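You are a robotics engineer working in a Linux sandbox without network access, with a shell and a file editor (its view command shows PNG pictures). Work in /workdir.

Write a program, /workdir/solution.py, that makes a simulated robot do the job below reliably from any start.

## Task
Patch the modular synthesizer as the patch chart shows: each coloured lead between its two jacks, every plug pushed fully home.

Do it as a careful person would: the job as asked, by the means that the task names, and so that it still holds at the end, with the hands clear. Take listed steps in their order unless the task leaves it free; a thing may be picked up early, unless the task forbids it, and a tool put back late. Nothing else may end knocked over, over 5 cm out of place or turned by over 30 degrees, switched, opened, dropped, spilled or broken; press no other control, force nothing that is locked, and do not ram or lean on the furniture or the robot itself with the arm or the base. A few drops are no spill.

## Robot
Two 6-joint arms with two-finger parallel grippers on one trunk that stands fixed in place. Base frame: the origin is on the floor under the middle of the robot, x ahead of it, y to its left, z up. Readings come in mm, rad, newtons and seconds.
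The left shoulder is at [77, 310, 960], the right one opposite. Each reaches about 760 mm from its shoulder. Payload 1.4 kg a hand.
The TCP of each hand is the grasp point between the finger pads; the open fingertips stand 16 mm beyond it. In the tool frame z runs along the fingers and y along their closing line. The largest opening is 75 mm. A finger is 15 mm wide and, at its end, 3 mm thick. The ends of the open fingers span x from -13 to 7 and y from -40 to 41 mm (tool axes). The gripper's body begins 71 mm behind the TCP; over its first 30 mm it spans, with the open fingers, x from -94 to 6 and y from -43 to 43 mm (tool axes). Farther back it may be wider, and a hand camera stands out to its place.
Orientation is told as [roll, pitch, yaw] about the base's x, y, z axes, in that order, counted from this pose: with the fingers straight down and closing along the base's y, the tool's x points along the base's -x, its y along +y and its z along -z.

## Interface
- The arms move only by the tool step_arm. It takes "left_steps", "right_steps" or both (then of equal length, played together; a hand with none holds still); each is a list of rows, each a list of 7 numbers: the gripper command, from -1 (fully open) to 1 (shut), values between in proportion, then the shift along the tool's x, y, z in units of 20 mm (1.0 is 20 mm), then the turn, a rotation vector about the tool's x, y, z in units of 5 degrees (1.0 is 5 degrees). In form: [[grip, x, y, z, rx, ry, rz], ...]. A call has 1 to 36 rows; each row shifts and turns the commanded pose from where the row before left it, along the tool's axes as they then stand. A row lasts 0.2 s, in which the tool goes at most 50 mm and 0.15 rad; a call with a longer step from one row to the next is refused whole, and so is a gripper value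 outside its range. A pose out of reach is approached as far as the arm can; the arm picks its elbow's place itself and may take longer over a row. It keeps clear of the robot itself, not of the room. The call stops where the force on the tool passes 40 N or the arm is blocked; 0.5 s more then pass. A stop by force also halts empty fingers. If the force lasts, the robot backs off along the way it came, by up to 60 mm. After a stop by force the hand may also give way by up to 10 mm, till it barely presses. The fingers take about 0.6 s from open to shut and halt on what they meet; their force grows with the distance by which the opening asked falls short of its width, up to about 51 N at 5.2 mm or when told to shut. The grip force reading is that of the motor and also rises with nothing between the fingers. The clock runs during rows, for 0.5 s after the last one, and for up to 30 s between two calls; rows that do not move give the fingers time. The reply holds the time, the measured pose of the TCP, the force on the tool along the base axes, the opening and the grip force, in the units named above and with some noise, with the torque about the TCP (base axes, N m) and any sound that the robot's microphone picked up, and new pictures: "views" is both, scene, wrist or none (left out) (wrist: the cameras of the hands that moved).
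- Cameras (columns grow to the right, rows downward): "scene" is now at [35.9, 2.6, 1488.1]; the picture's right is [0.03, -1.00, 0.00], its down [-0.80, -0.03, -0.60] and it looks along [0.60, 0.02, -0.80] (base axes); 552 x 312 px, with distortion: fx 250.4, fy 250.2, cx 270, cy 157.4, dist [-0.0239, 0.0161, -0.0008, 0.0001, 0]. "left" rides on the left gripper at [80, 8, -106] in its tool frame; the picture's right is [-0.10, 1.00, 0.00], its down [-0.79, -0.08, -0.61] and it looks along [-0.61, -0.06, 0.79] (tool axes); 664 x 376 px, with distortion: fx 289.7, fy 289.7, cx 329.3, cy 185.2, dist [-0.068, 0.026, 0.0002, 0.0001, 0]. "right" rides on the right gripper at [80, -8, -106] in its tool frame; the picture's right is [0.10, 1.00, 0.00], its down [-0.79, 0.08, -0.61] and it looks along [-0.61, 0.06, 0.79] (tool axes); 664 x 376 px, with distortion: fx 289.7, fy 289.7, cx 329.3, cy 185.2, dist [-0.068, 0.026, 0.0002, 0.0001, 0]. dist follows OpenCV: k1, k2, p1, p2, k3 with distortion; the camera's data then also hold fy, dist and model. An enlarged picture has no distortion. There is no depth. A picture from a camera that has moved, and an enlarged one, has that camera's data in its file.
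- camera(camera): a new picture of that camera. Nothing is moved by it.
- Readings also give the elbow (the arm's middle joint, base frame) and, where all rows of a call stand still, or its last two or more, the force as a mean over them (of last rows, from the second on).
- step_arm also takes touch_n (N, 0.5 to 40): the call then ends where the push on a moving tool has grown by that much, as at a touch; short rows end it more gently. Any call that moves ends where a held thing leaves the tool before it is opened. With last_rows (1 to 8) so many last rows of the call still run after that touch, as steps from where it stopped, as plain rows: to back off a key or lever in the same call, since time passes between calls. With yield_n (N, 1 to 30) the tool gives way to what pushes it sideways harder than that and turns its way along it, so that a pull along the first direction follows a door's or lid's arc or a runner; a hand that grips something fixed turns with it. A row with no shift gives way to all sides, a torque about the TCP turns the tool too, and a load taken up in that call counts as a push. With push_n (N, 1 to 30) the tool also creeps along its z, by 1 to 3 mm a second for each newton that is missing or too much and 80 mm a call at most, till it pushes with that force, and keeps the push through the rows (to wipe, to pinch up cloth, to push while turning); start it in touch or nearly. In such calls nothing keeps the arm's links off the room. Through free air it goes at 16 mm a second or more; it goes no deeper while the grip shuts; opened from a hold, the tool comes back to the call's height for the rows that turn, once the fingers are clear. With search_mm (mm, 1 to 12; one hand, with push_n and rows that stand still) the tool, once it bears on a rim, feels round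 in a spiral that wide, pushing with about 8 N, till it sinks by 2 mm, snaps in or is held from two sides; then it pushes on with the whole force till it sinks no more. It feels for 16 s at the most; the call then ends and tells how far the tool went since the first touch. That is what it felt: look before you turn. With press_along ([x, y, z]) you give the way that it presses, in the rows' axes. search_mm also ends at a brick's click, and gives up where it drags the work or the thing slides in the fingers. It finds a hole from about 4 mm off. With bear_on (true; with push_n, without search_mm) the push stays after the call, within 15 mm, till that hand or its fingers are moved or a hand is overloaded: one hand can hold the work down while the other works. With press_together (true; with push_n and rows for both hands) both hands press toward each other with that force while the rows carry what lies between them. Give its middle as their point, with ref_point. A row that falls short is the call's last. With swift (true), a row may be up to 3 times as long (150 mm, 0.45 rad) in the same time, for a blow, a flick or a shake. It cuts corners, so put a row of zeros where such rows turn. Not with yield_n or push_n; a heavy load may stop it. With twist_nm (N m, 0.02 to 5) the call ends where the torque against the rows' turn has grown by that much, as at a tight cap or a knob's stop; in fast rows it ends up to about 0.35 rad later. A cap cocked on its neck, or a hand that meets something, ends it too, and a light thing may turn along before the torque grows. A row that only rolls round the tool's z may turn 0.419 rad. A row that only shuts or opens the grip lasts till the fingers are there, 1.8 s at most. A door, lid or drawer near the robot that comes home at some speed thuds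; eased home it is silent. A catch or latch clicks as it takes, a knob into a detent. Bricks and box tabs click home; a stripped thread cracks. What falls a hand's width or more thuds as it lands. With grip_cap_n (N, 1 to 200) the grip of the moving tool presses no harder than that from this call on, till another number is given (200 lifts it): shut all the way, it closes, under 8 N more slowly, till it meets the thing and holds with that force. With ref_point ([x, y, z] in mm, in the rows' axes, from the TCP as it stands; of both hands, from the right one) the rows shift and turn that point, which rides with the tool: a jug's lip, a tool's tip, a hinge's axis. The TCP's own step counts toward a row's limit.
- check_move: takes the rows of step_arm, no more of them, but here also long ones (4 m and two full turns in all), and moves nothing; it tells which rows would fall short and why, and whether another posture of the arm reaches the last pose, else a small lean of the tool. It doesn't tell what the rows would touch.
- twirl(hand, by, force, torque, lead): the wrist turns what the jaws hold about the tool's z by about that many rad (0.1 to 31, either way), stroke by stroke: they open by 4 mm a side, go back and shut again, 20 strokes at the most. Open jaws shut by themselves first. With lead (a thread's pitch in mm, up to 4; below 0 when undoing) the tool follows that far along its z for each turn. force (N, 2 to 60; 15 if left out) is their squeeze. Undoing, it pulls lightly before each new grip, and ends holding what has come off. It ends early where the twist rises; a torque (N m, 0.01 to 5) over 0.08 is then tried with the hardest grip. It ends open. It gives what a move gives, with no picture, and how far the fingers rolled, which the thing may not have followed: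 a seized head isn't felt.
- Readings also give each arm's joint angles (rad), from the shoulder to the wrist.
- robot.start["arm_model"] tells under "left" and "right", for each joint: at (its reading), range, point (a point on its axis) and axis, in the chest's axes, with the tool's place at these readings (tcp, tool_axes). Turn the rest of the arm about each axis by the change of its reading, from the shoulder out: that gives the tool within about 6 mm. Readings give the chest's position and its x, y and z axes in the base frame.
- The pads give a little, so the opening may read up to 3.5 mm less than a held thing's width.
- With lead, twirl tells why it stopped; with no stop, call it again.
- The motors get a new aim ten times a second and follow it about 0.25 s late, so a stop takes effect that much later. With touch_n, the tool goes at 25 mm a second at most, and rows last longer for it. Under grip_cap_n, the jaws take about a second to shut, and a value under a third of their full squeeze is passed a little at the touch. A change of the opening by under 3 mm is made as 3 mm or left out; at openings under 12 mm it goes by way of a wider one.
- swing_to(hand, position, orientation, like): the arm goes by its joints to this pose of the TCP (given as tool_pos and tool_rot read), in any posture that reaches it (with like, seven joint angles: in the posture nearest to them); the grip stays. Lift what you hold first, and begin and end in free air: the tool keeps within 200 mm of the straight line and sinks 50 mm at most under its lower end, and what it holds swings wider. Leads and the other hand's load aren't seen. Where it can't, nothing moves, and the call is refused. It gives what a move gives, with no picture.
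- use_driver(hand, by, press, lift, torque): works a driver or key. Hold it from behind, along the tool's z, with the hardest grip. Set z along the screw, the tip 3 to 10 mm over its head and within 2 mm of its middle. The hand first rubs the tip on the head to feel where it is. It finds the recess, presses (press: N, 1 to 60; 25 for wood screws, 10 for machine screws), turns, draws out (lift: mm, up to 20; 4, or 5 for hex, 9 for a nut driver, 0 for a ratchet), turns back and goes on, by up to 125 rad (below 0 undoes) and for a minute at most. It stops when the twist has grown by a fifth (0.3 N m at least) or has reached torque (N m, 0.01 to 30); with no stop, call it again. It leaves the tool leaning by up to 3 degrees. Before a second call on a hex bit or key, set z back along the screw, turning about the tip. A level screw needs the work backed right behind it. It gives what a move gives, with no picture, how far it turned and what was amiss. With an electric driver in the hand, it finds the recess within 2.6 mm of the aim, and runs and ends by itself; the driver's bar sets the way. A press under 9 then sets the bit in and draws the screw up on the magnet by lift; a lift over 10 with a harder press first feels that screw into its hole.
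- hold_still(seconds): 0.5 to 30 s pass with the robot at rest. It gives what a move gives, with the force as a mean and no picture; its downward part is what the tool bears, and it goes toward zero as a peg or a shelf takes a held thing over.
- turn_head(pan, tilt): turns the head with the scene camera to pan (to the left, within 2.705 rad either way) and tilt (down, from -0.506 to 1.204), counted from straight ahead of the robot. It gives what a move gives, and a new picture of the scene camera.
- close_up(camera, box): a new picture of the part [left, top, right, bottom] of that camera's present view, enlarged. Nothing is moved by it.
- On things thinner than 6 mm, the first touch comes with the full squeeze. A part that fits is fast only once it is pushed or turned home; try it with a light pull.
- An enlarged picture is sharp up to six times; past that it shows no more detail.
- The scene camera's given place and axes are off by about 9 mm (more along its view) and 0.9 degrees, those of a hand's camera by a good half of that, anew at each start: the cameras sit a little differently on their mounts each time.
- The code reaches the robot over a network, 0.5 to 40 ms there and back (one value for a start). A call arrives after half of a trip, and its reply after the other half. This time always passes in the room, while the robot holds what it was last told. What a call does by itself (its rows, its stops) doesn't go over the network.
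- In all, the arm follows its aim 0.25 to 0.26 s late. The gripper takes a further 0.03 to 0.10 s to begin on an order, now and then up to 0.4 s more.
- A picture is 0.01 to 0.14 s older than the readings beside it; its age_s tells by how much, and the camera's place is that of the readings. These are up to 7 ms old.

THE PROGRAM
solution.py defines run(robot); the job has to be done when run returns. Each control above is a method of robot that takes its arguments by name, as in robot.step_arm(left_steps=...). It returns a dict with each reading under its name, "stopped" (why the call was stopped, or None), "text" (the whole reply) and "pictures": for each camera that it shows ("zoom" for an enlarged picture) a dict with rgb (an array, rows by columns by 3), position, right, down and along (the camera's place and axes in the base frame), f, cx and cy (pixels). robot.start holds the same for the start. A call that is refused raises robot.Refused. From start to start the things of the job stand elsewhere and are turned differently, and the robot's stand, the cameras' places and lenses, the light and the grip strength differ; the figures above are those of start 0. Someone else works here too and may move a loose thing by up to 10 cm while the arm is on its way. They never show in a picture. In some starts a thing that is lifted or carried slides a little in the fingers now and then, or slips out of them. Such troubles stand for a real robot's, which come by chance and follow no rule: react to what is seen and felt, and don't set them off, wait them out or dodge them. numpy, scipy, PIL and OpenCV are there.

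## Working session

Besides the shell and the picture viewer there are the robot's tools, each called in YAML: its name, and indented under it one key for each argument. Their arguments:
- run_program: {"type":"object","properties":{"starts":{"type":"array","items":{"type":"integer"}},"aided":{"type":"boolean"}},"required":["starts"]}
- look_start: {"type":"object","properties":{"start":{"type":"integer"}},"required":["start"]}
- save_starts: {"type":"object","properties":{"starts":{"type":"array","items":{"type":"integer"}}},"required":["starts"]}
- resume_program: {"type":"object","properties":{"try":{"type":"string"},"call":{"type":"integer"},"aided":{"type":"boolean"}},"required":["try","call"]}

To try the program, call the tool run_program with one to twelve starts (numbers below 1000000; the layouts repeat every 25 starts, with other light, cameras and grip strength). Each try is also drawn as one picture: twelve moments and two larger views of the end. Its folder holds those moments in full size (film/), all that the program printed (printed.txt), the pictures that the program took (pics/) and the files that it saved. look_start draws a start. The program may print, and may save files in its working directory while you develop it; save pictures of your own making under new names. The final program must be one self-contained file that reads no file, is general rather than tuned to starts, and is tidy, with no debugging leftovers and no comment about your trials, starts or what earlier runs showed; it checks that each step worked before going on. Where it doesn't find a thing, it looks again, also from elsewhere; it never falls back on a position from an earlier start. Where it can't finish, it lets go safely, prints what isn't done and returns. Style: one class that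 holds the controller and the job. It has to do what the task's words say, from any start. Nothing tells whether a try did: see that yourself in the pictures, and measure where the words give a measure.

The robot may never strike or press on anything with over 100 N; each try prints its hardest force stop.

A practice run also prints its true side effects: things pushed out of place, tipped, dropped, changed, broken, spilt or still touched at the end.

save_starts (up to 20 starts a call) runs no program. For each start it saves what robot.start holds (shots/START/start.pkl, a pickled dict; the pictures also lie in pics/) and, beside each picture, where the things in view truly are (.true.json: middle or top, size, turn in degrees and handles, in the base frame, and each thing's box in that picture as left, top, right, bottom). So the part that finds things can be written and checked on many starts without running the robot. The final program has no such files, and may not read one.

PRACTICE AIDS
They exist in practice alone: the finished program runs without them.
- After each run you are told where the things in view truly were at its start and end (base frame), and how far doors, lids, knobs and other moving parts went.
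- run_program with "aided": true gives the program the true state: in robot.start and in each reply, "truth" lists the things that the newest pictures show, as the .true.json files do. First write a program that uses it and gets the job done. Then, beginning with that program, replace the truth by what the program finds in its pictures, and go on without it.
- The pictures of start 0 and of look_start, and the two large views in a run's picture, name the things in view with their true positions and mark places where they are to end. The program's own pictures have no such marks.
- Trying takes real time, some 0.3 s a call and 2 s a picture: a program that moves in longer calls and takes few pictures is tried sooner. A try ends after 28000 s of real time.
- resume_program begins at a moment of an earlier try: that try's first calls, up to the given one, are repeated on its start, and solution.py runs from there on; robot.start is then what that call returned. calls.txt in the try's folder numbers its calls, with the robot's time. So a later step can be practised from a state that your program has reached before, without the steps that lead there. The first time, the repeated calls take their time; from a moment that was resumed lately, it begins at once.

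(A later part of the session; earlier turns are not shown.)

run_program:
  starts: [0,6,10,21,2,4,5,7]
  aided: true

```text
start 0: the program ran to its end; ended at 471 s after 343 calls; force stops 0; side effects: none; picture: runs/025_start0/film.png
truly, at the start (base frame, mm): red patch lead middle [625.0, 25.0, 752.0]; patch plug middle [710.0, 47.0, 755.0], turned -90.0 degrees; patch plug middle [710.0, 3.0, 755.0], turned -90.0 degrees; yellow patch lead middle [625.0, 115.0, 752.0]; patch plug middle [710.0, 137.0, 755.0], turned -90.0 degrees; patch plug middle [710.0, 93.0, 755.0], turned -90.0 degrees; green patch lead middle [625.0, -155.0, 752.0]; patch plug middle [710.0, -133.0, 755.0], turned -90.0 degrees; patch plug middle [710.0, -177.0, 755.0], turned -90.0 degrees; blue patch lead middle [625.0, -65.0, 752.0]; patch plug middle [710.0, -43.0, 755.0], turned -90.0 degrees; patch plug middle [710.0, -87.0, 755.0], turned -90.0 degrees; modular synthesizer middle [492.0, -20.0, 791.0], turned -90.0 degrees; synthesizer work board middle [535.0, -20.0, 744.0], turned -90.0 degrees
truly, at the end (base frame, mm): red patch lead middle [373.0, 46.0, 786.0]; patch plug middle [439.0, 128.0, 783.0], turned 91.0 degrees; patch plug middle [439.0, -36.0, 783.0], turned 89.0 degrees; yellow patch lead middle [355.0, 75.0, 774.0]; patch plug middle [439.0, 63.0, 783.0], turned 90.0 degrees; patch plug middle [439.0, 96.0, 783.0], turned 90.0 degrees; green patch lead middle [366.0, -52.0, 775.0]; patch plug middle [439.0, -4.0, 783.0], turned 91.0 degrees; patch plug middle [439.0, -102.0, 783.0], turned 89.0 degrees; blue patch lead middle [360.0, -102.0, 778.0]; patch plug middle [439.0, -69.0, 782.0], turned 90.0 degrees; patch plug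 middle [438.0, -135.0, 783.0], turned 89.0 degrees
 synth by right [-0.5 -0.6 -0.9] [-0.2 -0.1 -0. ] pin [-14.9 -49.1  32.3] [-40.4 -48.7  32.4] hd-1 pitch0.3 TRUE [-42. -48.  32.] hd-1 tilt90 err [ 1.6 -0.7  0.4]
[326 t451]    ease r tip[-32.5 -49.5  28.7] lag[-1.1  1.7  1.5] w11.1 miss[-0.9 -0.2 -1.2]
[327 t451]   synth by right [ 0.6 -1.9 -0.8] [-0.1 -0.  -0.1] pin [ -3.6 -47.9  30.5] [-29.1 -47.5  30.5] hd-1 pitch0.1 TRUE [-30. -47.  30.] hd-1 tilt90 err [ 0.9 -0.5  0.5]
[328 t452]    ease r tip[-31.3 -51.7  28. ] lag[1.6 1.9 3.7] w11.1 miss[-1.2  0.8 -0.5]
[329 t452]   synth by right [ 0.6 -2.  -0.8] [-0.1 -0.1 -0.2] pin [ -2.2 -50.   29.7] [-27.7 -49.6  29.8] hd-1 pitch0.2 TRUE [-29. -49.  29.] hd-1 tilt90 err [ 1.3 -0.6  0.8]
[330 t456]    stroke 13 0 True r tip[-20.4 -50.   27.6] lag[7.  2.4 1.1] w11.1[4.6, 1.9, 0.0] | l tip[25.3 19.4 74.7] lag[ 6.9 -9.2 17.5] w0.0[-7.6, 3.4, 2.5]
[331 t456]   synth by right [-1.1 -0.6 -0.7] [-0.1  0.4  0.1] pin [  9.7 -49.6  30.1] [-15.8 -49.1  29.3] hd-1 pitch-1.8 TRUE [-17. -49.  29.] hd-1 tilt91 err [ 1.2 -0.1  0.3]
[332 t457]  -> 4.279839342323449
[333 t458]    jaws 24 r tip[-20.  -50.   27.4] lag[ 0.4 -0.  -0.2] w23.9
[333 t458] SEAT right 6 4.279839342323449
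[335 t459]   synth by right [ 1.1 -0.6 -0.6] [-0.3  0.   0.1] 
[336 t461]    ease r tip[-18.2 -51.6  39.5] lag[0.3 1.  0.2] w23.9 miss[2.  1.4 2.9]
[337 t462]    ease r tip[-16.7 -49.5  28.2] lag[-3.1 -0.2 -2. ] w23.9 miss[ 0.5 -0.6  0.1]
[338 t462]    jaws 0 r tip[-14.8 -51.4  29.5] lag[-1.4 -2.  -0.8] w11.2
    > 339 heard: snap
[339 t467]    stroke 23.0 2.3 True r tip[ -9.9 -51.2  29.6] lag[ 2.5  0.2 -0.1] w11.1[-0.9, -1.8, -0.2] | l tip[24.2 16.6 74.6] lag[  7.3 -10.3  17.6] w0.0[4.0, -1.0, 2.6]
[340 t468]    jaws 24 r tip[-10.2 -51.4  30.4] lag[2.3 0.  0.8] w23.9
[340 t468]  -> None
[343 t471] SURVEY True synth [0.8  0.32] -0.0 true (array([451., -20.]), np.float64(0.0))
    jack 0 gap 0.8 True  TRUE [-12. 148.  30.] hd1 tilt90 err [-0.3  0.5  0. ]
    jack 5 gap 0.4 True  TRUE [-12. -16.  30.] hd-1 tilt90 err [ 0.1 -0.5  0. ]
    jack 1 gap 0.8 True  TRUE [-12. 116.  30.] hd0 tilt91 err [-0.3 -0.5  0. ]
    jack 2 gap -0.8 True  TRUE [-12.  83.  30.] hd0 tilt90 err [ 1.3 -0.5  0. ]
    jack 4 gap 0.7 True  TRUE [-12.  16.  30.] hd1 tilt90 err [-0.2  0.5  0. ]
    jack 7 gap -1.1 True  TRUE [-12. -82.  30.] hd-1 tilt90 err [ 1.6 -0.5  0. ]
    jack 6 gap 0.7 True  TRUE [-12. -49.  29.] hd0 tilt92 err [-0.2 -0.5  1. ]
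    jack 8 gap 0.6 True  TRUE [ -13. -115.   30.] hd-1 tilt90 err [ 0.9 -0.5  0. ]

start 6: the program ran to its end; ended at 627 s after 451 calls; force stops 0; side effects: none; picture: runs/025_start6/film.png
truly, at the start (base frame, mm): red patch lead middle [625.0, 125.0, 752.0]; patch plug middle [710.0, 147.0, 755.0], turned -90.0 degrees; patch plug middle [710.0, 103.0, 755.0], turned -90.0 degrees; yellow patch lead middle [625.0, 215.0, 752.0]; patch plug middle [710.0, 237.0, 755.0], turned -90.0 degrees; patch plug middle [710.0, 193.0, 755.0], turned -90.0 degrees; green patch lead middle [625.0, -55.0, 752.0]; patch plug middle [710.0, -33.0, 755.0], turned -90.0 degrees; patch plug middle [710.0, -77.0, 755.0], turned -90.0 degrees; blue patch lead middle [625.0, 35.0, 752.0]; patch plug middle [710.0, 57.0, 755.0], turned -90.0 degrees; patch plug middle [710.0, 13.0, 755.0], turned -90.0 degrees; modular synthesizer middle [492.0, 80.0, 791.0], turned -90.0 degrees; synthesizer work board middle [535.0, 80.0, 744.0], turned -90.0 degrees
truly, at the end (base frame, mm): red patch lead middle [384.0, 146.0, 788.0]; patch plug middle [446.0, 229.0, 783.0], turned 89.0 degrees; patch plug middle [442.0, 65.0, 783.0], turned 88.0 degrees; yellow patch lead middle [362.0, 177.0, 769.0]; patch plug middle [444.0, 164.0, 783.0], turned 88.0 degrees; patch plug middle [445.0, 197.0, 783.0], turned 88.0 degrees; green patch lead middle [369.0, 52.0, 776.0]; patch plug middle [443.0, 97.0, 783.0], turned 89.0 degrees; patch plug middle [440.0, -1.0, 783.0], turned 88.0 degrees; blue patch lead middle [355.0, -24.0, 773.0]; patch plug middle [441.0, 32.0, 783.0], turned 89.0 degrees; patch plug middle [396.0, -39.0, 761.0], turned 50.0 degrees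; modular synthesizer middle [497.0, 80.0, 791.0], turned -92.0 degrees
err [ 2.6  1.4 -6. ]
[433 t599] TAKE_PLUG blue right [-38.0, -116.0, 18.0, 24.0, 180.0]
[435 t604]   plug [ -50.  -115.8    3.3] hd5 pitch17.9 TRUE [ -52.8 -123.4    8. ] hd-26 tilt64 err [ 2.8  7.5 -4.7] guess off [ 0.7  2.1 -2.2]
[436 t606]    ease r tip[ -55.6 -117.8   19. ] lag[-1.1 -0.   1.3] w21.8 miss[-0.   1.4 -0.1]
[437 t607]    ease r tip[ -56.9 -116.4    0.5] lag[-0.4 -0.5  1.1] w21.8 miss[ 1.  -0.1  2.3]
[438 t608]    jaws 0 r tip[ -56.2 -116.8    1.1] lag[ 0.3 -0.8  1.7] w15.7
[438 t608]  -> False
[439 t609]    jaws 24 r tip[ -56.8 -116.2    0.6] lag[-0.3 -0.3  1.2] w23.5
[442 t613] SURVEY True synth [4.34 1.03] -1.6 true (array([455.03,  81.47]), np.float64(-2.0))
    jack 0 gap 0.9 True  TRUE [-14.2 147.1  30. ] hd-1 tilt90 err [1.8 1.4 0. ]
    jack 5 gap 1.1 True  TRUE [-12.4 -16.9  30. ] hd-2 tilt90 err [-0.1  0.4  0. ]
    jack 1 gap 1.2 True  TRUE [-14.1 115.1  30. ] hd-2 tilt90 err [1.4 0.4 0. ]
    jack 2 gap 1.3 True  TRUE [-13.9  82.1  30. ] hd-2 tilt91 err [1.1 0.4 0. ]
    jack 4 gap -0.7 True  TRUE [-12.6  15.1  30. ] hd-1 tilt90 err [1.8 1.4 0. ]
    jack 7 gap -1.4 True  TRUE [-12.1 -82.9  30. ] hd-2 tilt91 err [2.  0.4 0. ]
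    jack 6 gap 1.0 True  TRUE [-12.3 -49.9  30. ] hd-1 tilt91 err [-0.2  0.4  0. ]
[442 t613] TAKE_PLUG blue right [-39.0, -114.0, 18.0, 24.0, 180.0]
[444 t617]   plug [ -56.  -117.6    7.4] hd5 pitch17.2 TRUE [ -53.8 -121.4    8. ] hd-25 tilt64 err [-2.1  3.8 -0.6] guess off [-4.2 -1.5  2. ]
[445 t620]    ease r tip[ -60.6 -120.2   22.4] lag[-1.3  0.4  0.2] w23.5 miss[-1.3  2.   0.5]
[446 t621]    ease r tip[ -60.6 -117.     8.2] lag[ 2.7 -0.5  3.5] w23.5 miss[-1.1 -1.1 -1.2]
[447 t622]    jaws 0 r tip[ -60.7 -116.9    7.4] lag[ 2.6 -0.5  2.7] w15.4
[447 t622]  -> False
[448 t623]    jaws 24 r tip[ -61.1 -116.6    7.4] lag[ 2.2 -0.1  2.7] w23.5
[451 t626] SURVEY True synth [4.34 1.03] -1.6 true (array([455.03,  81.47]), np.float64(-2.0))
    jack 0 gap 0.7 True  TRUE [-14.2 147.1  30. ] hd-1 tilt90 err [1.9 1.4 0. ]
    jack 5 gap 0.9 True  TRUE [-12.4 -16.9  30. ] hd-2 tilt90 err [0.  0.4 0. ]
    jack 1 gap 1.2 True  TRUE [-14.1 115.1  30. ] hd-2 tilt90 err [1.4 0.4 0. ]
    jack 2 gap 1.3 True  TRUE [-13.9  82.1  30. ] hd-2 tilt91 err [1.1 0.4 0. ]
    jack 4 gap -0.7 True  TRUE [-12.6  15.1  30. ] hd-1 tilt90 err [1.8 1.4 0. ]
    jack 7 gap -1.3 True  TRUE [-12.1 -82.9  30. ] hd-2 tilt91 err [1.9 0.4 0. ]
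    jack 6 gap 1.0 True  TRUE [-12.3 -49.9  30. ] hd-1 tilt91 err [-0.2  0.4  0. ]
stopped early

start 10: the program ran to its end; ended at 623 s after 419 calls; force stops 0; side effects: none; picture: runs/025_start10/film.png
truly, at the start (base frame, mm): red patch lead middle [625.0, 75.0, 752.0]; patch plug middle [710.0, 97.0, 755.0], turned -90.0 degrees; patch plug middle [710.0, 53.0, 755.0], turned -90.0 degrees; yellow patch lead middle [625.0, 165.0, 752.0]; patch plug middle [710.0, 187.0, 755.0], turned -90.0 degrees; patch plug middle [710.0, 143.0, 755.0], turned -90.0 degrees; green patch lead middle [625.0, -105.0, 752.0]; patch plug middle [710.0, -83.0, 755.0], turned -90.0 degrees; patch plug middle [710.0, -127.0, 755.0], turned -90.0 degrees; blue patch lead middle [625.0, -15.0, 752.0]; patch plug middle [710.0, 7.0, 755.0], turned -90.0 degrees; patch plug middle [710.0, -37.0, 755.0], turned -90.0 degrees; modular synthesizer middle [492.0, 30.0, 791.0], turned -90.0 degrees; synthesizer work board middle [535.0, 30.0, 744.0], turned -90.0 degrees
truly, at the end (base frame, mm): red patch lead middle [315.0, 205.0, 749.0]; patch plug middle [403.0, 180.0, 756.0], turned 92.0 degrees; patch plug middle [395.0, 251.0, 747.0], turned 103.0 degrees; yellow patch lead middle [317.0, 107.0, 751.0]; patch plug middle [401.0, 139.0, 755.0], turned -87.0 degrees; patch plug middle [403.0, 78.0, 755.0], turned -91.0 degrees; green patch lead middle [365.0, -3.0, 777.0]; patch plug middle [438.0, 45.0, 783.0], turned 91.0 degrees; patch plug middle [439.0, -53.0, 783.0], turned 89.0 degrees; blue patch lead middle [361.0, -54.0, 778.0]; patch plug middle [439.0, -21.0, 783.0], turned 91.0 degrees; patch plug middle [439.0, -86.0, 783.0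], turned 89.0 degrees
.7 -4.5]
[398 t587]    jaws 0 l tip[207.   64.5  -1.5] lag[ 2.5 -0.5  7.9] w2.6
[401 t598]    jaws 22 l tip[-115.   171.7    4.4] lag[0.  1.8 2.2] w22.4
[401 t598]  -> None
[404 t600] SURVEY True synth [ 0.3  -0.81] 0.3 true (array([451.,  29.]), np.float64(0.0))
    jack 4 gap 0.4 True  TRUE [-13.  16.  30.] hd1 tilt90 err [1.1 0.5 0. ]
    jack 7 gap 0.6 True  TRUE [-12. -82.  30.] hd-1 tilt91 err [-0.1 -0.5  0. ]
    jack 6 gap 0.6 True  TRUE [-12. -49.  30.] hd1 tilt91 err [-0.1 -0.5  0. ]
    jack 8 gap 0.7 True  TRUE [ -12. -115.   30.] hd-1 tilt90 err [-0.2 -0.5  0. ]
     red [-58.4 173.1   2. ] hd-0 pitch-0.0 TRUE [-61. 172.   4.] hd0 tilt96 err [ 2.6  1.1 -2. ]
     red [-58.  220.1  -7. ] hd-0 pitch-0.0 TRUE [-61. 218.  -7.] hd-3 tilt90 err [3.  2.1 0. ]
[404 t600] TAKE_PLUG red left [-45.0, 173.0, 18.0, -0.0, 180.0]
[406 t604]   plug [-61.1 171.5   3.7] hd-1 pitch-1.7 TRUE [-61. 172.   4.] hd0 tilt96 err [-0.1 -0.5 -0.3] guess off [-2.7 -1.7  2. ]
[407 t605]    ease l tip[-68.6 173.6  17.3] lag[0.4 1.1 3.2] w22.4 miss[ 2.1 -2.   0.2]
[408 t606]    ease l tip[-67.7 171.9   2.3] lag[-0.7  1.3  3.9] w22.4 miss[ 1.1 -0.2 -0.7]
[409 t607]    jaws 0 l tip[-67.5 171.8   2.2] lag[-0.5  1.3  3.8] w11.0
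[409 t607]  -> True
[410 t609]    carry True
[410 t609] START_PLUG red left 0
[411 t609]   synth by left [-2.1 -1.6 -0.4] [-0.   0.2 -0.4] pin [-15.5 150.1  37. ] [-40.9 149.8  36.5] hd1 pitch-1.1 TRUE [-41. 149.  35.] hd0 tilt94 err [0.1 0.8 1.5]
    > 412 right hand out of reach, approached as far as the arm can: row 14 (row 14: the arm would meet the other arm; short by 5.0 mm and 0.017 rad)
[412 t613]  -> None
[414 t617] PUT_DOWN red left [-45.0, 173.0, 18.0, -0.0, 180.0]
[414 t617]   spot (np.float64(-55.0), np.float64(150.0))
[415 t619]    carry True
[415 t619]  -> None
[416 t620]    jaws 24 l tip[-55.1 150.6   5.3] lag[-0.1  0.7  2.3] w24.0
[419 t623] SURVEY True synth [ 0.3  -0.82] 0.3 true (array([451.,  29.]), np.float64(0.0))
    jack 4 gap 0.4 True  TRUE [-13.  16.  30.] hd1 tilt90 err [1.1 0.5 0. ]
    jack 7 gap 0.6 True  TRUE [-12. -82.  30.] hd-1 tilt91 err [-0.1 -0.5  0. ]
    jack 6 gap 0.6 True  TRUE [-12. -50.  30.] hd1 tilt90 err [-0.1  0.5  0. ]
    jack 8 gap 0.7 True  TRUE [ -12. -115.   30.] hd-1 tilt90 err [-0.2 -0.5  0. ]
     red [-52.  222.6  -7. ] hd12 pitch-0.0 TRUE [-56. 222.  -6.] hd13 tilt87 err [ 4.   0.6 -1. ]
     red [-42.5 152.4   2. ] hd6 pitch-0.0 TRUE [-48. 151.   3.] hd2 tilt94 err [ 5.5  1.4 -1. ]
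stopped early

start 21: the program ran to its end; ended at 548 s after 401 calls; force stops 0; side effects: none; picture: runs/025_start21/film.png
truly, at the start (base frame, mm): red patch lead middle [625.0, -75.0, 752.0]; patch plug middle [710.0, -53.0, 755.0], turned -90.0 degrees; patch plug middle [710.0, -97.0, 755.0], turned -90.0 degrees; yellow patch lead middle [625.0, 15.0, 752.0]; patch plug middle [710.0, 37.0, 755.0], turned -90.0 degrees; patch plug middle [710.0, -7.0, 755.0], turned -90.0 degrees; green patch lead middle [625.0, -255.0, 752.0]; patch plug middle [710.0, -233.0, 755.0], turned -90.0 degrees; patch plug middle [710.0, -277.0, 755.0], turned -90.0 degrees; blue patch lead middle [625.0, -165.0, 752.0]; patch plug middle [710.0, -143.0, 755.0], turned -90.0 degrees; patch plug middle [710.0, -187.0, 755.0], turned -90.0 degrees; modular synthesizer middle [492.0, -120.0, 791.0], turned -90.0 degrees; synthesizer work board middle [535.0, -120.0, 744.0], turned -90.0 degrees
truly, at the end (base frame, mm): red patch lead middle [323.0, 115.0, 772.0]; patch plug middle [329.0, 193.0, 749.0], turned -174.0 degrees; patch plug middle [376.0, 45.0, 780.0], turned 22.0 degrees; yellow patch lead middle [450.0, 167.0, 778.0]; patch plug middle [468.0, 82.0, 782.0], turned 22.0 degrees; patch plug middle [499.0, 95.0, 782.0], turned 22.0 degrees; green patch lead middle [334.0, 104.0, 768.0]; patch plug middle [407.0, 57.0, 781.0], turned 23.0 degrees; patch plug middle [315.0, 20.0, 780.0], turned 23.0 degrees; blue patch lead middle [311.0, 79.0, 801.0]; patch plug middle [346.0, 32.0, 780.0], turned 22.0 degrees; patch plug middle [285.0, 8.0, 779.0], turned 21.0 degrees
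True  TRUE [-12.1  82.3  29. ] hd-68 tilt91 err [1.6 0.2 1. ]
    jack 4 gap -1.2 True  TRUE [-11.8  16.3  28. ] hd-67 tilt91 err [1.5 0.2 2. ]
    jack 7 gap -1.3 True  TRUE [-12.  -82.8  27. ] hd-67 tilt90 err [1.7 0.3 3. ]
    jack 6 gap 1.1 True  TRUE [-11.5 -49.6  27. ] hd-68 tilt91 err [-1.1  0.1  3. ]
    jack 8 gap -1.3 True  TRUE [ -12.1 -115.1   26. ] hd-69 tilt90 err [ 1.9 -0.4  4. ]
[386 t542] SURVEY False synth [ 6.28 -2.77] 2.4 true (array([396.27,  39.94]), np.float64(-68.0))
    jack 5 gap 0.6 True  TRUE [-12.3 -16.9  27. ] hd-68 tilt91 err [0.1 0.4 3. ]
    jack 1 gap 0.8 True  TRUE [-12.6 115.9  29. ] hd-68 tilt91 err [ 0.2 -0.4  1. ]
    jack 2 gap -1.0 True  TRUE [-12.1  82.3  29. ] hd-68 tilt91 err [1.6 0.2 1. ]
    jack 4 gap -1.2 True  TRUE [-11.8  16.3  28. ] hd-67 tilt91 err [1.5 0.2 2. ]
    jack 7 gap -1.3 True  TRUE [-12.  -82.8  27. ] hd-67 tilt90 err [1.7 0.3 3. ]
    jack 6 gap 1.1 True  TRUE [-11.5 -49.6  27. ] hd-68 tilt91 err [-1.1  0.1  3. ]
    jack 8 gap -1.3 True  TRUE [ -12.1 -115.1   26. ] hd-69 tilt90 err [ 1.9 -0.4  4. ]
[393 t544] SURVEY False synth [ 6.28 -2.77] 2.4 true (array([396.27,  39.94]), np.float64(-68.0))
    jack 5 gap 0.6 True  TRUE [-12.3 -16.9  27. ] hd-68 tilt91 err [0.1 0.4 3. ]
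    jack 1 gap 0.8 True  TRUE [-12.6 115.9  29. ] hd-68 tilt91 err [ 0.2 -0.4  1. ]
    jack 2 gap -1.0 True  TRUE [-12.1  82.3  29. ] hd-68 tilt91 err [1.6 0.2 1. ]
    jack 4 gap -1.2 True  TRUE [-11.8  16.3  28. ] hd-67 tilt91 err [1.5 0.2 2. ]
    jack 7 gap -1.3 True  TRUE [-12.  -82.8  27. ] hd-67 tilt90 err [1.7 0.3 3. ]
    jack 6 gap 1.1 True  TRUE [-11.5 -49.6  27. ] hd-68 tilt91 err [-1.1  0.1  3. ]
    jack 8 gap -1.3 True  TRUE [ -12.1 -115.1   26. ] hd-69 tilt90 err [ 1.9 -0.4  4. ]
[400 t546] SURVEY False synth [ 6.28 -2.77] 2.4 true (array([396.27,  39.94]), np.float64(-68.0))
    jack 5 gap 0.6 True  TRUE [-12.3 -16.9  27. ] hd-68 tilt91 err [0.1 0.4 3. ]
    jack 1 gap 0.8 True  TRUE [-12.6 115.9  29. ] hd-68 tilt91 err [ 0.2 -0.4  1. ]
    jack 2 gap -1.0 True  TRUE [-12.1  82.3  29. ] hd-68 tilt91 err [1.6 0.2 1. ]
    jack 4 gap -1.2 True  TRUE [-11.8  16.3  28. ] hd-67 tilt91 err [1.5 0.2 2. ]
    jack 7 gap -1.3 True  TRUE [-12.  -82.8  27. ] hd-67 tilt90 err [1.7 0.3 3. ]
    jack 6 gap 1.1 True  TRUE [-11.5 -49.6  27. ] hd-68 tilt91 err [-1.1  0.1  3. ]
    jack 8 gap -1.3 True  TRUE [ -12.1 -115.1   26. ] hd-69 tilt90 err [ 1.9 -0.4  4. ]
Not done: the red plug is not home in jack 1 from the left

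start 2: the program ran to its end; ended at 484 s after 379 calls; force stops 0; side effects: none; picture: runs/025_start2/film.png
truly, at the start (base frame, mm): red patch lead middle [625.0, 25.0, 752.0]; patch plug middle [710.0, 47.0, 755.0], turned -90.0 degrees; patch plug middle [710.0, 3.0, 755.0], turned -90.0 degrees; yellow patch lead middle [625.0, 115.0, 752.0]; patch plug middle [710.0, 137.0, 755.0], turned -90.0 degrees; patch plug middle [710.0, 93.0, 755.0], turned -90.0 degrees; green patch lead middle [625.0, -155.0, 752.0]; patch plug middle [710.0, -133.0, 755.0], turned -90.0 degrees; patch plug middle [710.0, -177.0, 755.0], turned -90.0 degrees; blue patch lead middle [625.0, -65.0, 752.0]; patch plug middle [710.0, -43.0, 755.0], turned -90.0 degrees; patch plug middle [710.0, -87.0, 755.0], turned -90.0 degrees; modular synthesizer middle [492.0, -20.0, 791.0], turned -90.0 degrees; synthesizer work board middle [535.0, -20.0, 744.0], turned -90.0 degrees
truly, at the end (base frame, mm): red patch lead middle [374.0, 46.0, 787.0]; patch plug middle [440.0, 128.0, 783.0], turned 91.0 degrees; patch plug middle [440.0, -36.0, 783.0], turned 89.0 degrees; yellow patch lead middle [355.0, 76.0, 775.0]; patch plug middle [440.0, 63.0, 783.0], turned 90.0 degrees; patch plug middle [440.0, 96.0, 783.0], turned 90.0 degrees; green patch lead middle [367.0, -52.0, 776.0]; patch plug middle [440.0, -4.0, 783.0], turned 91.0 degrees; patch plug middle [440.0, -102.0, 783.0], turned 89.0 degrees; blue patch lead middle [361.0, -103.0, 778.0]; patch plug middle [440.0, -70.0, 783.0], turned 91.0 degrees; patch plug middle [439.0, -135.0, 783.0], turned 89.0 degrees

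[361 t463]   synth by left [-0.4  0.4  0.2] [-0.1  0.1  0.2] pin [ -3.5 -13.6  26.8] [-29.  -13.6  26.8] hd-0 pitch0.2 TRUE [-30. -14.  26.] hd-1 tilt92 err [1.  0.4 0.8]
[362 t464]    ease l tip[-32.4 -17.9  29.5] lag[-0.1  3.8 -1.2] w11.0 miss[-0.8  1.9 -2.9]
[363 t464]   synth by left [-2.1 -1.7 -0.1] [-0.1  0.4 -0.1] pin [ -1.1 -16.3  32.4] [-26.6 -16.3  32.4] hd0 pitch-0.1 TRUE [-27. -16.  32.] hd-1 tilt92 err [ 0.4 -0.3  0.4]
[364 t464]    ease l tip[-33.6 -18.5  27.4] lag[0.7 2.4 3.8] w11.0 miss[ 0.3  0.5 -1.2]
[365 t464]   synth by left [-2.5 -1.4 -0.1] [-0.1  0.4 -0.2] pin [ -1.8 -17.2  30.6] [-27.3 -17.2  30.4] hd0 pitch-0.3 TRUE [-28. -17.  30.] hd-1 tilt92 err [ 0.7 -0.2  0.4]
[366 t468]    stroke 13 0 True l tip[-23.3 -17.8  26.8] lag[4.1 2.7 0.6] w11.0[3.2, -4.9, -0.7] | r tip[ 27.6 -90.1  72.6] lag[ 9.1  4.  13.4] w0.0[-6.0, 0.0, 3.7]
[367 t468]   synth by left [-1.8 -1.8  0.2] [-0.2  0.3 -0.2] pin [  7.7 -15.8  30.1] [-17.8 -16.1  29.6] hd1 pitch-1.3 TRUE [-18. -16.  29.] hd0 tilt93 err [ 0.2 -0.1  0.6]
[368 t469]  -> 6.286599274116458
[369 t470]    jaws 24 l tip[-23.  -16.4  25.9] lag[ 0.3  1.3 -0.9] w23.9
[369 t470] SEAT left 5 6.286599274116458
[371 t472]   synth by left [-0.8 -1.6  2.8] [-0.3 -0.2  0.1] 
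[372 t473]    ease l tip[-21.8 -14.6  41. ] lag[0.5 3.9 2.1] w23.9 miss[ 1.6 -3.3  4.7]
[373 t474]    ease l tip[-18.3 -20.9  35.5] lag[2.6 1.5 5.9] w23.9 miss[-1.7  2.7 -3.6]
[374 t475]    jaws 0 l tip[-18.4 -17.3  34.4] lag[2.5 4.9 4.9] w10.6
    > 375 heard: snap
[375 t479]    stroke 23.0 4.3 True l tip[-11.2 -16.6  35.7] lag[2.9 0.7 1.3] w10.6[-0.9, 2.1, -0.2] | r tip[ 24.9 -87.3  72.9] lag[ 6.6  7.  14.2] w0.0[-4.1, -0.6, 3.9]
[376 t480]    jaws 24 l tip[-11.8 -15.4  35.1] lag[2.4 1.8 0.7] w23.6
[376 t480]  -> None
[379 t483] SURVEY True synth [1.6 0.3] -0.1 true (array([452., -20.]), np.float64(0.0))
    jack 0 gap 0.9 True  TRUE [-12. 148.  30.] hd1 tilt90 err [-0.4  0.5  0. ]
    jack 5 gap 0.4 True  TRUE [-12. -16.  30.] hd-1 tilt89 err [ 0.1 -0.5  0. ]
    jack 1 gap 0.7 True  TRUE [-12. 116.  30.] hd0 tilt91 err [-0.2 -0.5  0. ]
    jack 2 gap -0.6 True  TRUE [-12.  83.  30.] hd0 tilt90 err [ 1.1 -0.5  0. ]
    jack 4 gap 0.6 True  TRUE [-12.  16.  30.] hd1 tilt90 err [-0.1  0.5  0. ]
    jack 7 gap -1.4 True  TRUE [-12. -82.  30.] hd-1 tilt90 err [ 1.9 -0.5  0. ]
    jack 6 gap 0.6 True  TRUE [-12. -50.  30.] hd1 tilt90 err [-0.1  0.5  0. ]
    jack 8 gap -1.3 True  TRUE [ -13. -115.   30.] hd-1 tilt90 err [ 2.8 -0.5  0. ]

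start 4: the program ran to its end; ended at 637 s after 437 calls; force stops 0; side effects: none; picture: runs/025_start4/film.png
truly, at the start (base frame, mm): red patch lead middle [625.0, -25.0, 752.0]; patch plug middle [710.0, -3.0, 755.0], turned -90.0 degrees; patch plug middle [710.0, -47.0, 755.0], turned -90.0 degrees; yellow patch lead middle [625.0, 65.0, 752.0]; patch plug middle [710.0, 43.0, 755.0], turned -90.0 degrees; green patch lead middle [625.0, -205.0, 752.0]; patch plug middle [710.0, -183.0, 755.0], turned -90.0 degrees; patch plug middle [710.0, -227.0, 755.0], turned -90.0 degrees; blue patch lead middle [625.0, -115.0, 752.0]; patch plug middle [710.0, -93.0, 755.0], turned -90.0 degrees; patch plug middle [710.0, -137.0, 755.0], turned -90.0 degrees; modular synthesizer middle [492.0, -70.0, 791.0], turned -90.0 degrees; synthesizer work board middle [535.0, -70.0, 744.0], turned -90.0 degrees
truly, at the end (base frame, mm): red patch lead middle [310.0, -14.0, 777.0]; patch plug middle [375.0, -41.0, 758.0], turned 92.0 degrees; patch plug middle [392.0, -53.0, 785.0], turned 72.0 degrees; yellow patch lead middle [322.0, 77.0, 767.0]; patch plug middle [406.0, 19.0, 758.0], turned 74.0 degrees; patch plug middle [390.0, 156.0, 747.0], turned 123.0 degrees; green patch lead middle [323.0, -50.0, 772.0]; patch plug middle [401.0, -22.0, 784.0], turned 73.0 degrees; patch plug middle [372.0, -116.0, 784.0], turned 72.0 degrees; blue patch lead middle [298.0, -93.0, 780.0]; patch plug middle [382.0, -85.0, 784.0], turned 73.0 degrees; patch plug middle [362.0, -147.0, 784.0], turned 72.0 degrees; modular synthesizer middle [449.0, -53.0, 792.0], turned -107.0 degrees
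90 err [ 0.2 -0.5  0. ]
     red [ -72.3 -228.5   -7. ] hd-78 pitch-0.0 TRUE [ -74. -228.   -4.] hd-77 tilt79 err [ 1.7 -0.5 -3. ]
[413 t593] LAY_LEAD red left [-89.0, -165.0, -2.0, -66.0, 42.0] 32 77.0 False
[413 t593]   spot (-115.0, np.float64(50.0))
[415 t599]   cable [ 354.98 -235.8   748.81]
[416 t600]    ease l tip[ -96.  -167.5   12.9] lag[ 2.  -0.3  5.8] w32.1 miss[-0.  -0.6 -0.6]
[417 t602]    ease l tip[ -94.6 -171.8    2.3] lag[ 2.8 -2.3 11.5] w32.1 miss[-1.4  3.6 -7.8]
[418 t603]    jaws 0 l tip[ -94.9 -173.     1.9] lag[ 2.6 -3.4 11. ] w2.2
[421 t611]    jaws 22 l tip[-114.3   49.2    4.8] lag[ 0.7 -0.7  2.6] w21.9
[421 t611]  -> None
[424 t615] SURVEY True synth [-0.78 -0.98] 0.3 true (array([450., -71.]), np.float64(0.0))
    jack 5 gap 0.6 True  TRUE [-13. -16.  30.] hd0 tilt90 err [ 0.9 -0.5  0. ]
    jack 4 gap 0.6 True  TRUE [-13.  16.  30.] hd1 tilt90 err [0.9 0.5 0. ]
    jack 7 gap -1.2 True  TRUE [-12. -82.  30.] hd-1 tilt91 err [ 1.7 -0.5  0. ]
    jack 6 gap 0.5 True  TRUE [-12. -50.  30.] hd1 tilt90 err [0.  0.5 0. ]
    jack 8 gap 1.8 True  TRUE [ -13. -115.   30.] hd-1 tilt90 err [-0.3 -0.5  0. ]
     red [-60.3  35.3   2. ] hd66 pitch-0.0 TRUE [-65.  33.   8.] hd69 tilt71 err [ 4.7  2.3 -6. ]
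[424 t615] LAY_LEAD red left [-75.0, -5.0, -2.0, 30.0, 27.0] 42 57.0 False
[424 t615]   spot (-95.0, np.float64(50.0))
[426 t620]   cable [391.51 -83.25 748.81]
[427 t622]    ease l tip[-57.8 -10.2  13.3] lag[-1.9 -0.5  2.8] w41.9 miss[-1.  -1.2 -1.8]
[428 t623]    ease l tip[-58.8 -12.8   3.6] lag[ 2.1 -2.2 15.3] w41.9 miss[ 0.2  1.4 -9.9]
[429 t627]    jaws 0 l tip[-52.  -16.6   3.6] lag[ 8.5 -5.9 15.2] w3.2
[432 t633]    jaws 22 l tip[-97.6  35.9   5.3] lag[ -2.5 -13.3   3.8] w21.9
[432 t633]  -> None
[437 t636] SURVEY True synth [-42.45  29.16] -17.1 true (array([408.84, -40.72]), np.float64(-17.0))
    jack 5 gap 0.7 True  TRUE [-12.5 -16.7  32. ] hd-18 tilt88 err [ 0.3  0.2 -2. ]
    jack 4 gap 0.8 True  TRUE [-13.   15.6  31. ] hd-17 tilt89 err [ 0.7  0.9 -1. ]
    jack 7 gap 0.8 True  TRUE [-13.2 -82.8  31. ] hd-18 tilt89 err [ 0.9  0.3 -1. ]
    jack 6 gap 0.6 True  TRUE [-12.7 -50.2  31. ] hd-17 tilt89 err [ 0.6  0.7 -1. ]
    jack 8 gap 1.3 True  TRUE [ -13.7 -115.3   31. ] hd-18 tilt89 err [ 0.9 -0.2 -1. ]
     red [-64.6  -3.3   2. ] hd-12 pitch-0.0 TRUE [-32.3 -10.2   5. ] hd2 tilt79 err [-32.3   6.9  -3. ]
     yellow [-77.3 181.6  -7. ] hd54 pitch-0.0 TRUE [-75.5 182.6  -6. ] hd33 tilt84 err [-1.8 -1.  -1. ]
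stopped early

start 5: the program ran to its end; ended at 454 s after 333 calls; force stops 0; side effects: none; picture: runs/025_start5/film.png
truly, at the start (base frame, mm): red patch lead middle [625.0, 25.0, 752.0]; patch plug middle [710.0, 47.0, 755.0], turned -90.0 degrees; patch plug middle [710.0, 3.0, 755.0], turned -90.0 degrees; yellow patch lead middle [625.0, 115.0, 752.0]; patch plug middle [710.0, 137.0, 755.0], turned -90.0 degrees; patch plug middle [710.0, 93.0, 755.0], turned -90.0 degrees; green patch lead middle [625.0, -155.0, 752.0]; patch plug middle [710.0, -133.0, 755.0], turned -90.0 degrees; patch plug middle [710.0, -177.0, 755.0], turned -90.0 degrees; blue patch lead middle [625.0, -65.0, 752.0]; patch plug middle [710.0, -43.0, 755.0], turned -90.0 degrees; patch plug middle [710.0, -87.0, 755.0], turned -90.0 degrees; modular synthesizer middle [492.0, -20.0, 791.0], turned -90.0 degrees; synthesizer work board middle [535.0, -20.0, 744.0], turned -90.0 degrees
truly, at the end (base frame, mm): red patch lead middle [368.0, 43.0, 781.0]; patch plug middle [438.0, 128.0, 783.0], turned 91.0 degrees; patch plug middle [438.0, -37.0, 783.0], turned -135.0 degrees; yellow patch lead middle [355.0, 74.0, 771.0]; patch plug middle [438.0, 62.0, 783.0], turned 90.0 degrees; patch plug middle [438.0, 95.0, 783.0], turned 90.0 degrees; green patch lead middle [365.0, -52.0, 774.0]; patch plug middle [438.0, -4.0, 783.0], turned 91.0 degrees; patch plug middle [437.0, -102.0, 783.0], turned 89.0 degrees; blue patch lead middle [360.0, -103.0, 778.0]; patch plug middle [438.0, -70.0, 783.0], turned 91.0 degrees; patch plug middle [438.0, -135.0, 783.0], turned 89.0 degrees
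]
[315 t433]   synth by left [-0.   0.8  0.1] [-0.   0.1  0.3] pin [ -5.8 -15.9  29.2] [-31.3 -15.8  29.1] hd-0 pitch-0.1 TRUE [-33. -16.  29.] hd-9 tilt90 err [1.7 0.2 0.1]
[316 t434]    ease l tip[-32.8 -15.1  29.3] lag[-1.6  0.8  1.5] w10.9 miss[-1.4  0.2 -1.5]
[317 t434]   synth by left [-0.2  0.8 -0.2] [-0.   0.2  0.3] pin [ -2.  -16.3  30.9] [-27.5 -16.3  30.8] hd0 pitch-0.2 TRUE [-29. -17.  31.] hd10 tilt90 err [ 1.5  0.7 -0.2]
[318 t434]    ease l tip[-32.6 -15.3  27. ] lag[-1.9  1.2  1.1] w10.9 miss[-0.2  0.3  0.5]
[319 t434]   synth by left [-0.4  0.9 -0.1] [0.  0.4 0.4] pin [ -1.7 -16.6  28.5] [-27.2 -16.6  28.4] hd0 pitch-0.2 TRUE [-29. -17.  28.] hd-33 tilt90 err [1.8 0.4 0.4]
[320 t439]    stroke 13 0 True l tip[-22.4 -17.8  27.9] lag[ 4.8 -0.9  1.1] w10.9[2.8, -1.6, -0.6] | r tip[ 25.7 -90.3  72.7] lag[ 8.6  5.  14.6] w0.0[5.4, -1.5, 2.7]
[321 t439]   synth by left [-2.  -1.5 -0. ] [-0.   0.3  0.1] pin [ 10.1 -16.5  30.2] [-15.4 -16.8  29.5] hd1 pitch-1.7 TRUE [-17. -17.  29.] hd67 tilt91 err [1.6 0.2 0.5]
[322 t439]  -> 3.8763370983510796
[323 t440]    jaws 24 l tip[-21.9 -17.4  28. ] lag[0.5 0.4 0.1] w24.2
[323 t440] SEAT left 5 3.8763370983510796
[325 t442]   synth by left [-1.3 -1.1  1.4] [-0.   0.2  0.3] 
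[326 t443]    ease l tip[-17.8 -15.7  42.8] lag[1.4 0.1 2.8] w24.2 miss[-0.3 -1.9  1.5]
[327 t444]    ease l tip[-20.  -16.1  28.1] lag[-0.6  1.8  0.3] w24.2 miss[ 1.8 -1.5  2.2]
[328 t445]    jaws 0 l tip[-19.6 -16.8  28.5] lag[-0.2  1.1  0.7] w10.9
    > 329 heard: snap
[329 t449]    stroke 23.0 1.9 True l tip[-14.4 -17.1  28.2] lag[ 3.2 -0.3 -0.4] w10.9[-0.1, 3.6, -0.7] | r tip[ 25.8 -90.9  72.5] lag[ 9.3  4.5 14.3] w0.0[-2.4, -1.2, 4.1]
[330 t450]    jaws 24 l tip[-15.3 -16.9  28.3] lag[ 2.4 -0.1 -0.3] w24.2
[330 t450]  -> None
[333 t453] SURVEY True synth [ 0.17 -0.16] -0.0 true (array([451., -20.]), np.float64(0.0))
    jack 0 gap 0.6 True  TRUE [-13. 148.  30.] hd1 tilt90 err [0.9 0.5 0. ]
    jack 5 gap 0.7 True  TRUE [-13. -17.  30.] hd-45 tilt91 err [0.8 0.5 0. ]
    jack 1 gap 1.0 True  TRUE [-13. 115.  30.] hd0 tilt91 err [0.5 0.5 0. ]
    jack 2 gap -0.7 True  TRUE [-13.  82.  30.] hd0 tilt90 err [2.2 0.5 0. ]
    jack 4 gap -1.2 True  TRUE [-13.  16.  30.] hd1 tilt90 err [2.7 0.5 0. ]
    jack 7 gap -1.3 True  TRUE [-14. -82.  30.] hd-1 tilt91 err [ 3.8 -0.5  0. ]
    jack 6 gap 0.8 True  TRUE [-13. -50.  30.] hd1 tilt90 err [0.7 0.5 0. ]
    jack 8 gap -1.1 True  TRUE [ -13. -115.   30.] hd-1 tilt90 err [ 2.6 -0.5  0. ]

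start 7: the program ran to its end; ended at 504 s after 375 calls; force stops 0; side effects: none; picture: runs/025_start7/film.png
truly, at the start (base frame, mm): red patch lead middle [625.0, -75.0, 752.0]; patch plug middle [710.0, -53.0, 755.0], turned -90.0 degrees; patch plug middle [710.0, -97.0, 755.0], turned -90.0 degrees; yellow patch lead middle [625.0, 15.0, 752.0]; patch plug middle [710.0, 37.0, 755.0], turned -90.0 degrees; patch plug middle [710.0, -7.0, 755.0], turned -90.0 degrees; green patch lead middle [625.0, -255.0, 752.0]; patch plug middle [710.0, -233.0, 755.0], turned -90.0 degrees; patch plug middle [710.0, -277.0, 755.0], turned -90.0 degrees; blue patch lead middle [625.0, -165.0, 752.0]; patch plug middle [710.0, -143.0, 755.0], turned -90.0 degrees; patch plug middle [710.0, -187.0, 755.0], turned -90.0 degrees; modular synthesizer middle [492.0, -120.0, 791.0], turned -90.0 degrees; synthesizer work board middle [535.0, -120.0, 744.0], turned -90.0 degrees
truly, at the end (base frame, mm): red patch lead middle [296.0, -90.0, 758.0]; patch plug middle [336.0, -62.0, 764.0], turned -157.0 degrees; patch plug middle [368.0, -101.0, 783.0], turned 71.0 degrees; yellow patch lead middle [322.0, 34.0, 779.0]; patch plug middle [398.0, -7.0, 783.0], turned 72.0 degrees; patch plug middle [408.0, 24.0, 783.0], turned 72.0 degrees; green patch lead middle [300.0, -93.0, 775.0]; patch plug middle [378.0, -70.0, 783.0], turned 73.0 degrees; patch plug middle [348.0, -164.0, 783.0], turned 72.0 degrees; blue patch lead middle [273.0, -142.0, 779.0]; patch plug middle [358.0, -133.0, 783.0], turned 73.0 degrees; patch plug middle [338.0, -195.0, 783.0], turned 71.0 degrees; modular synthesizer middle [425.0, -102.0, 791.0], turned -108.0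 degrees
rr [0.1 0.7 0. ]
    jack 8 gap 0.6 True  TRUE [ -12.  -115.3   30. ] hd-19 tilt90 err [-0.1 -0.2  0. ]
     red [-51.9  13.6   2. ] hd65 pitch-0.0 TRUE [-55.   10.5  11. ] hd-67 tilt56 err [ 3.1  3.  -9. ]
[368 t499] SURVEY True synth [-68.32  28.24] -17.9 true (array([385.06, -89.02]), np.float64(-18.0))
    jack 5 gap 0.7 True  TRUE [-12.5 -16.7  30. ] hd-19 tilt89 err [0.3 0.2 0. ]
    jack 1 gap 0.5 True  TRUE [-13.1 114.6  30. ] hd-18 tilt90 err [1.1 0.9 0. ]
    jack 2 gap -1.2 True  TRUE [-13.  82.  30.] hd-18 tilt90 err [2.8 0.5 0. ]
    jack 4 gap -1.3 True  TRUE [-12.6  15.9  30. ] hd-17 tilt89 err [2.4 0.6 0. ]
    jack 7 gap 1.1 True  TRUE [-12.1 -82.8  30. ] hd-18 tilt90 err [-0.5  0.3  0. ]
    jack 6 gap 0.6 True  TRUE [-12.1 -50.2  30. ] hd-17 tilt90 err [0.  0.7 0. ]
    jack 8 gap -1.2 True  TRUE [ -12.  -115.3   30. ] hd-19 tilt90 err [ 1.8 -0.2  0. ]
[371 t501] SURVEY True synth [-61.43  32.79] -17.9 true (array([385.06, -89.02]), np.float64(-18.0))
    jack 5 gap 0.5 True  TRUE [-12.5 -16.7  30. ] hd-19 tilt89 err [0.6 0.2 0. ]
    jack 1 gap 0.3 True  TRUE [-13.1 114.6  30. ] hd-18 tilt90 err [1.4 0.9 0. ]
    jack 2 gap -0.9 True  TRUE [-13.  82.  30.] hd-18 tilt90 err [2.5 0.5 0. ]
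    jack 4 gap 0.6 True  TRUE [-12.6  15.9  30. ] hd-17 tilt89 err [0.5 0.6 0. ]
    jack 7 gap 0.7 True  TRUE [-12.1 -82.8  30. ] hd-18 tilt90 err [-0.2  0.3  0. ]
    jack 6 gap 0.6 True  TRUE [-12.1 -50.2  30. ] hd-17 tilt90 err [0.1 0.7 0. ]
    jack 8 gap 0.6 True  TRUE [ -12.  -115.3   30. ] hd-19 tilt90 err [-0.1 -0.2  0. ]
     red [-51.9  13.5   2. ] hd65 pitch-0.0 TRUE [-55.   10.5  11. ] hd-67 tilt56 err [ 3.1  3.  -9. ]
[374 t503] SURVEY True synth [-66.32  30.02] -17.9 true (array([385.06, -89.02]), np.float64(-18.0))
    jack 5 gap 0.5 True  TRUE [-12.5 -16.7  30. ] hd-19 tilt89 err [0.6 0.2 0. ]
    jack 1 gap 0.3 True  TRUE [-13.1 114.6  30. ] hd-18 tilt90 err [1.3 0.9 0. ]
    jack 2 gap -1.1 True  TRUE [-13.  82.  30.] hd-18 tilt90 err [2.7 0.5 0. ]
    jack 4 gap 0.7 True  TRUE [-12.6  15.9  30. ] hd-17 tilt89 err [0.4 0.6 0. ]
    jack 7 gap 0.8 True  TRUE [-12.1 -82.8  30. ] hd-18 tilt90 err [-0.3  0.3  0. ]
    jack 6 gap 0.5 True  TRUE [-12.1 -50.2  30. ] hd-17 tilt90 err [0.2 0.7 0. ]
    jack 8 gap -1.1 True  TRUE [ -12.  -115.3   30. ] hd-19 tilt90 err [ 1.6 -0.2  0. ]
     red [-52.2  14.3   2. ] hd65 pitch-0.0 TRUE [-55.   10.5  11. ] hd-67 tilt56 err [ 2.8  3.8 -9. ]
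Not done: the red plug is not home in jack 1 from the left
```

```bash
cd /workdir; ls; wc -l part1.py part2.py dev.py
```

```text
an.py
arms.py
core.py
dev.py
e1.py
e2.py
lib.py
mk.py
mock.py
mont.py
old
part1.py
part2.py
pics
reach.py
runs
sh.py
shots
solution.py
start0
v2.py
  502 part1.py
  808 part2.py
  106 dev.py
 1416 total
```

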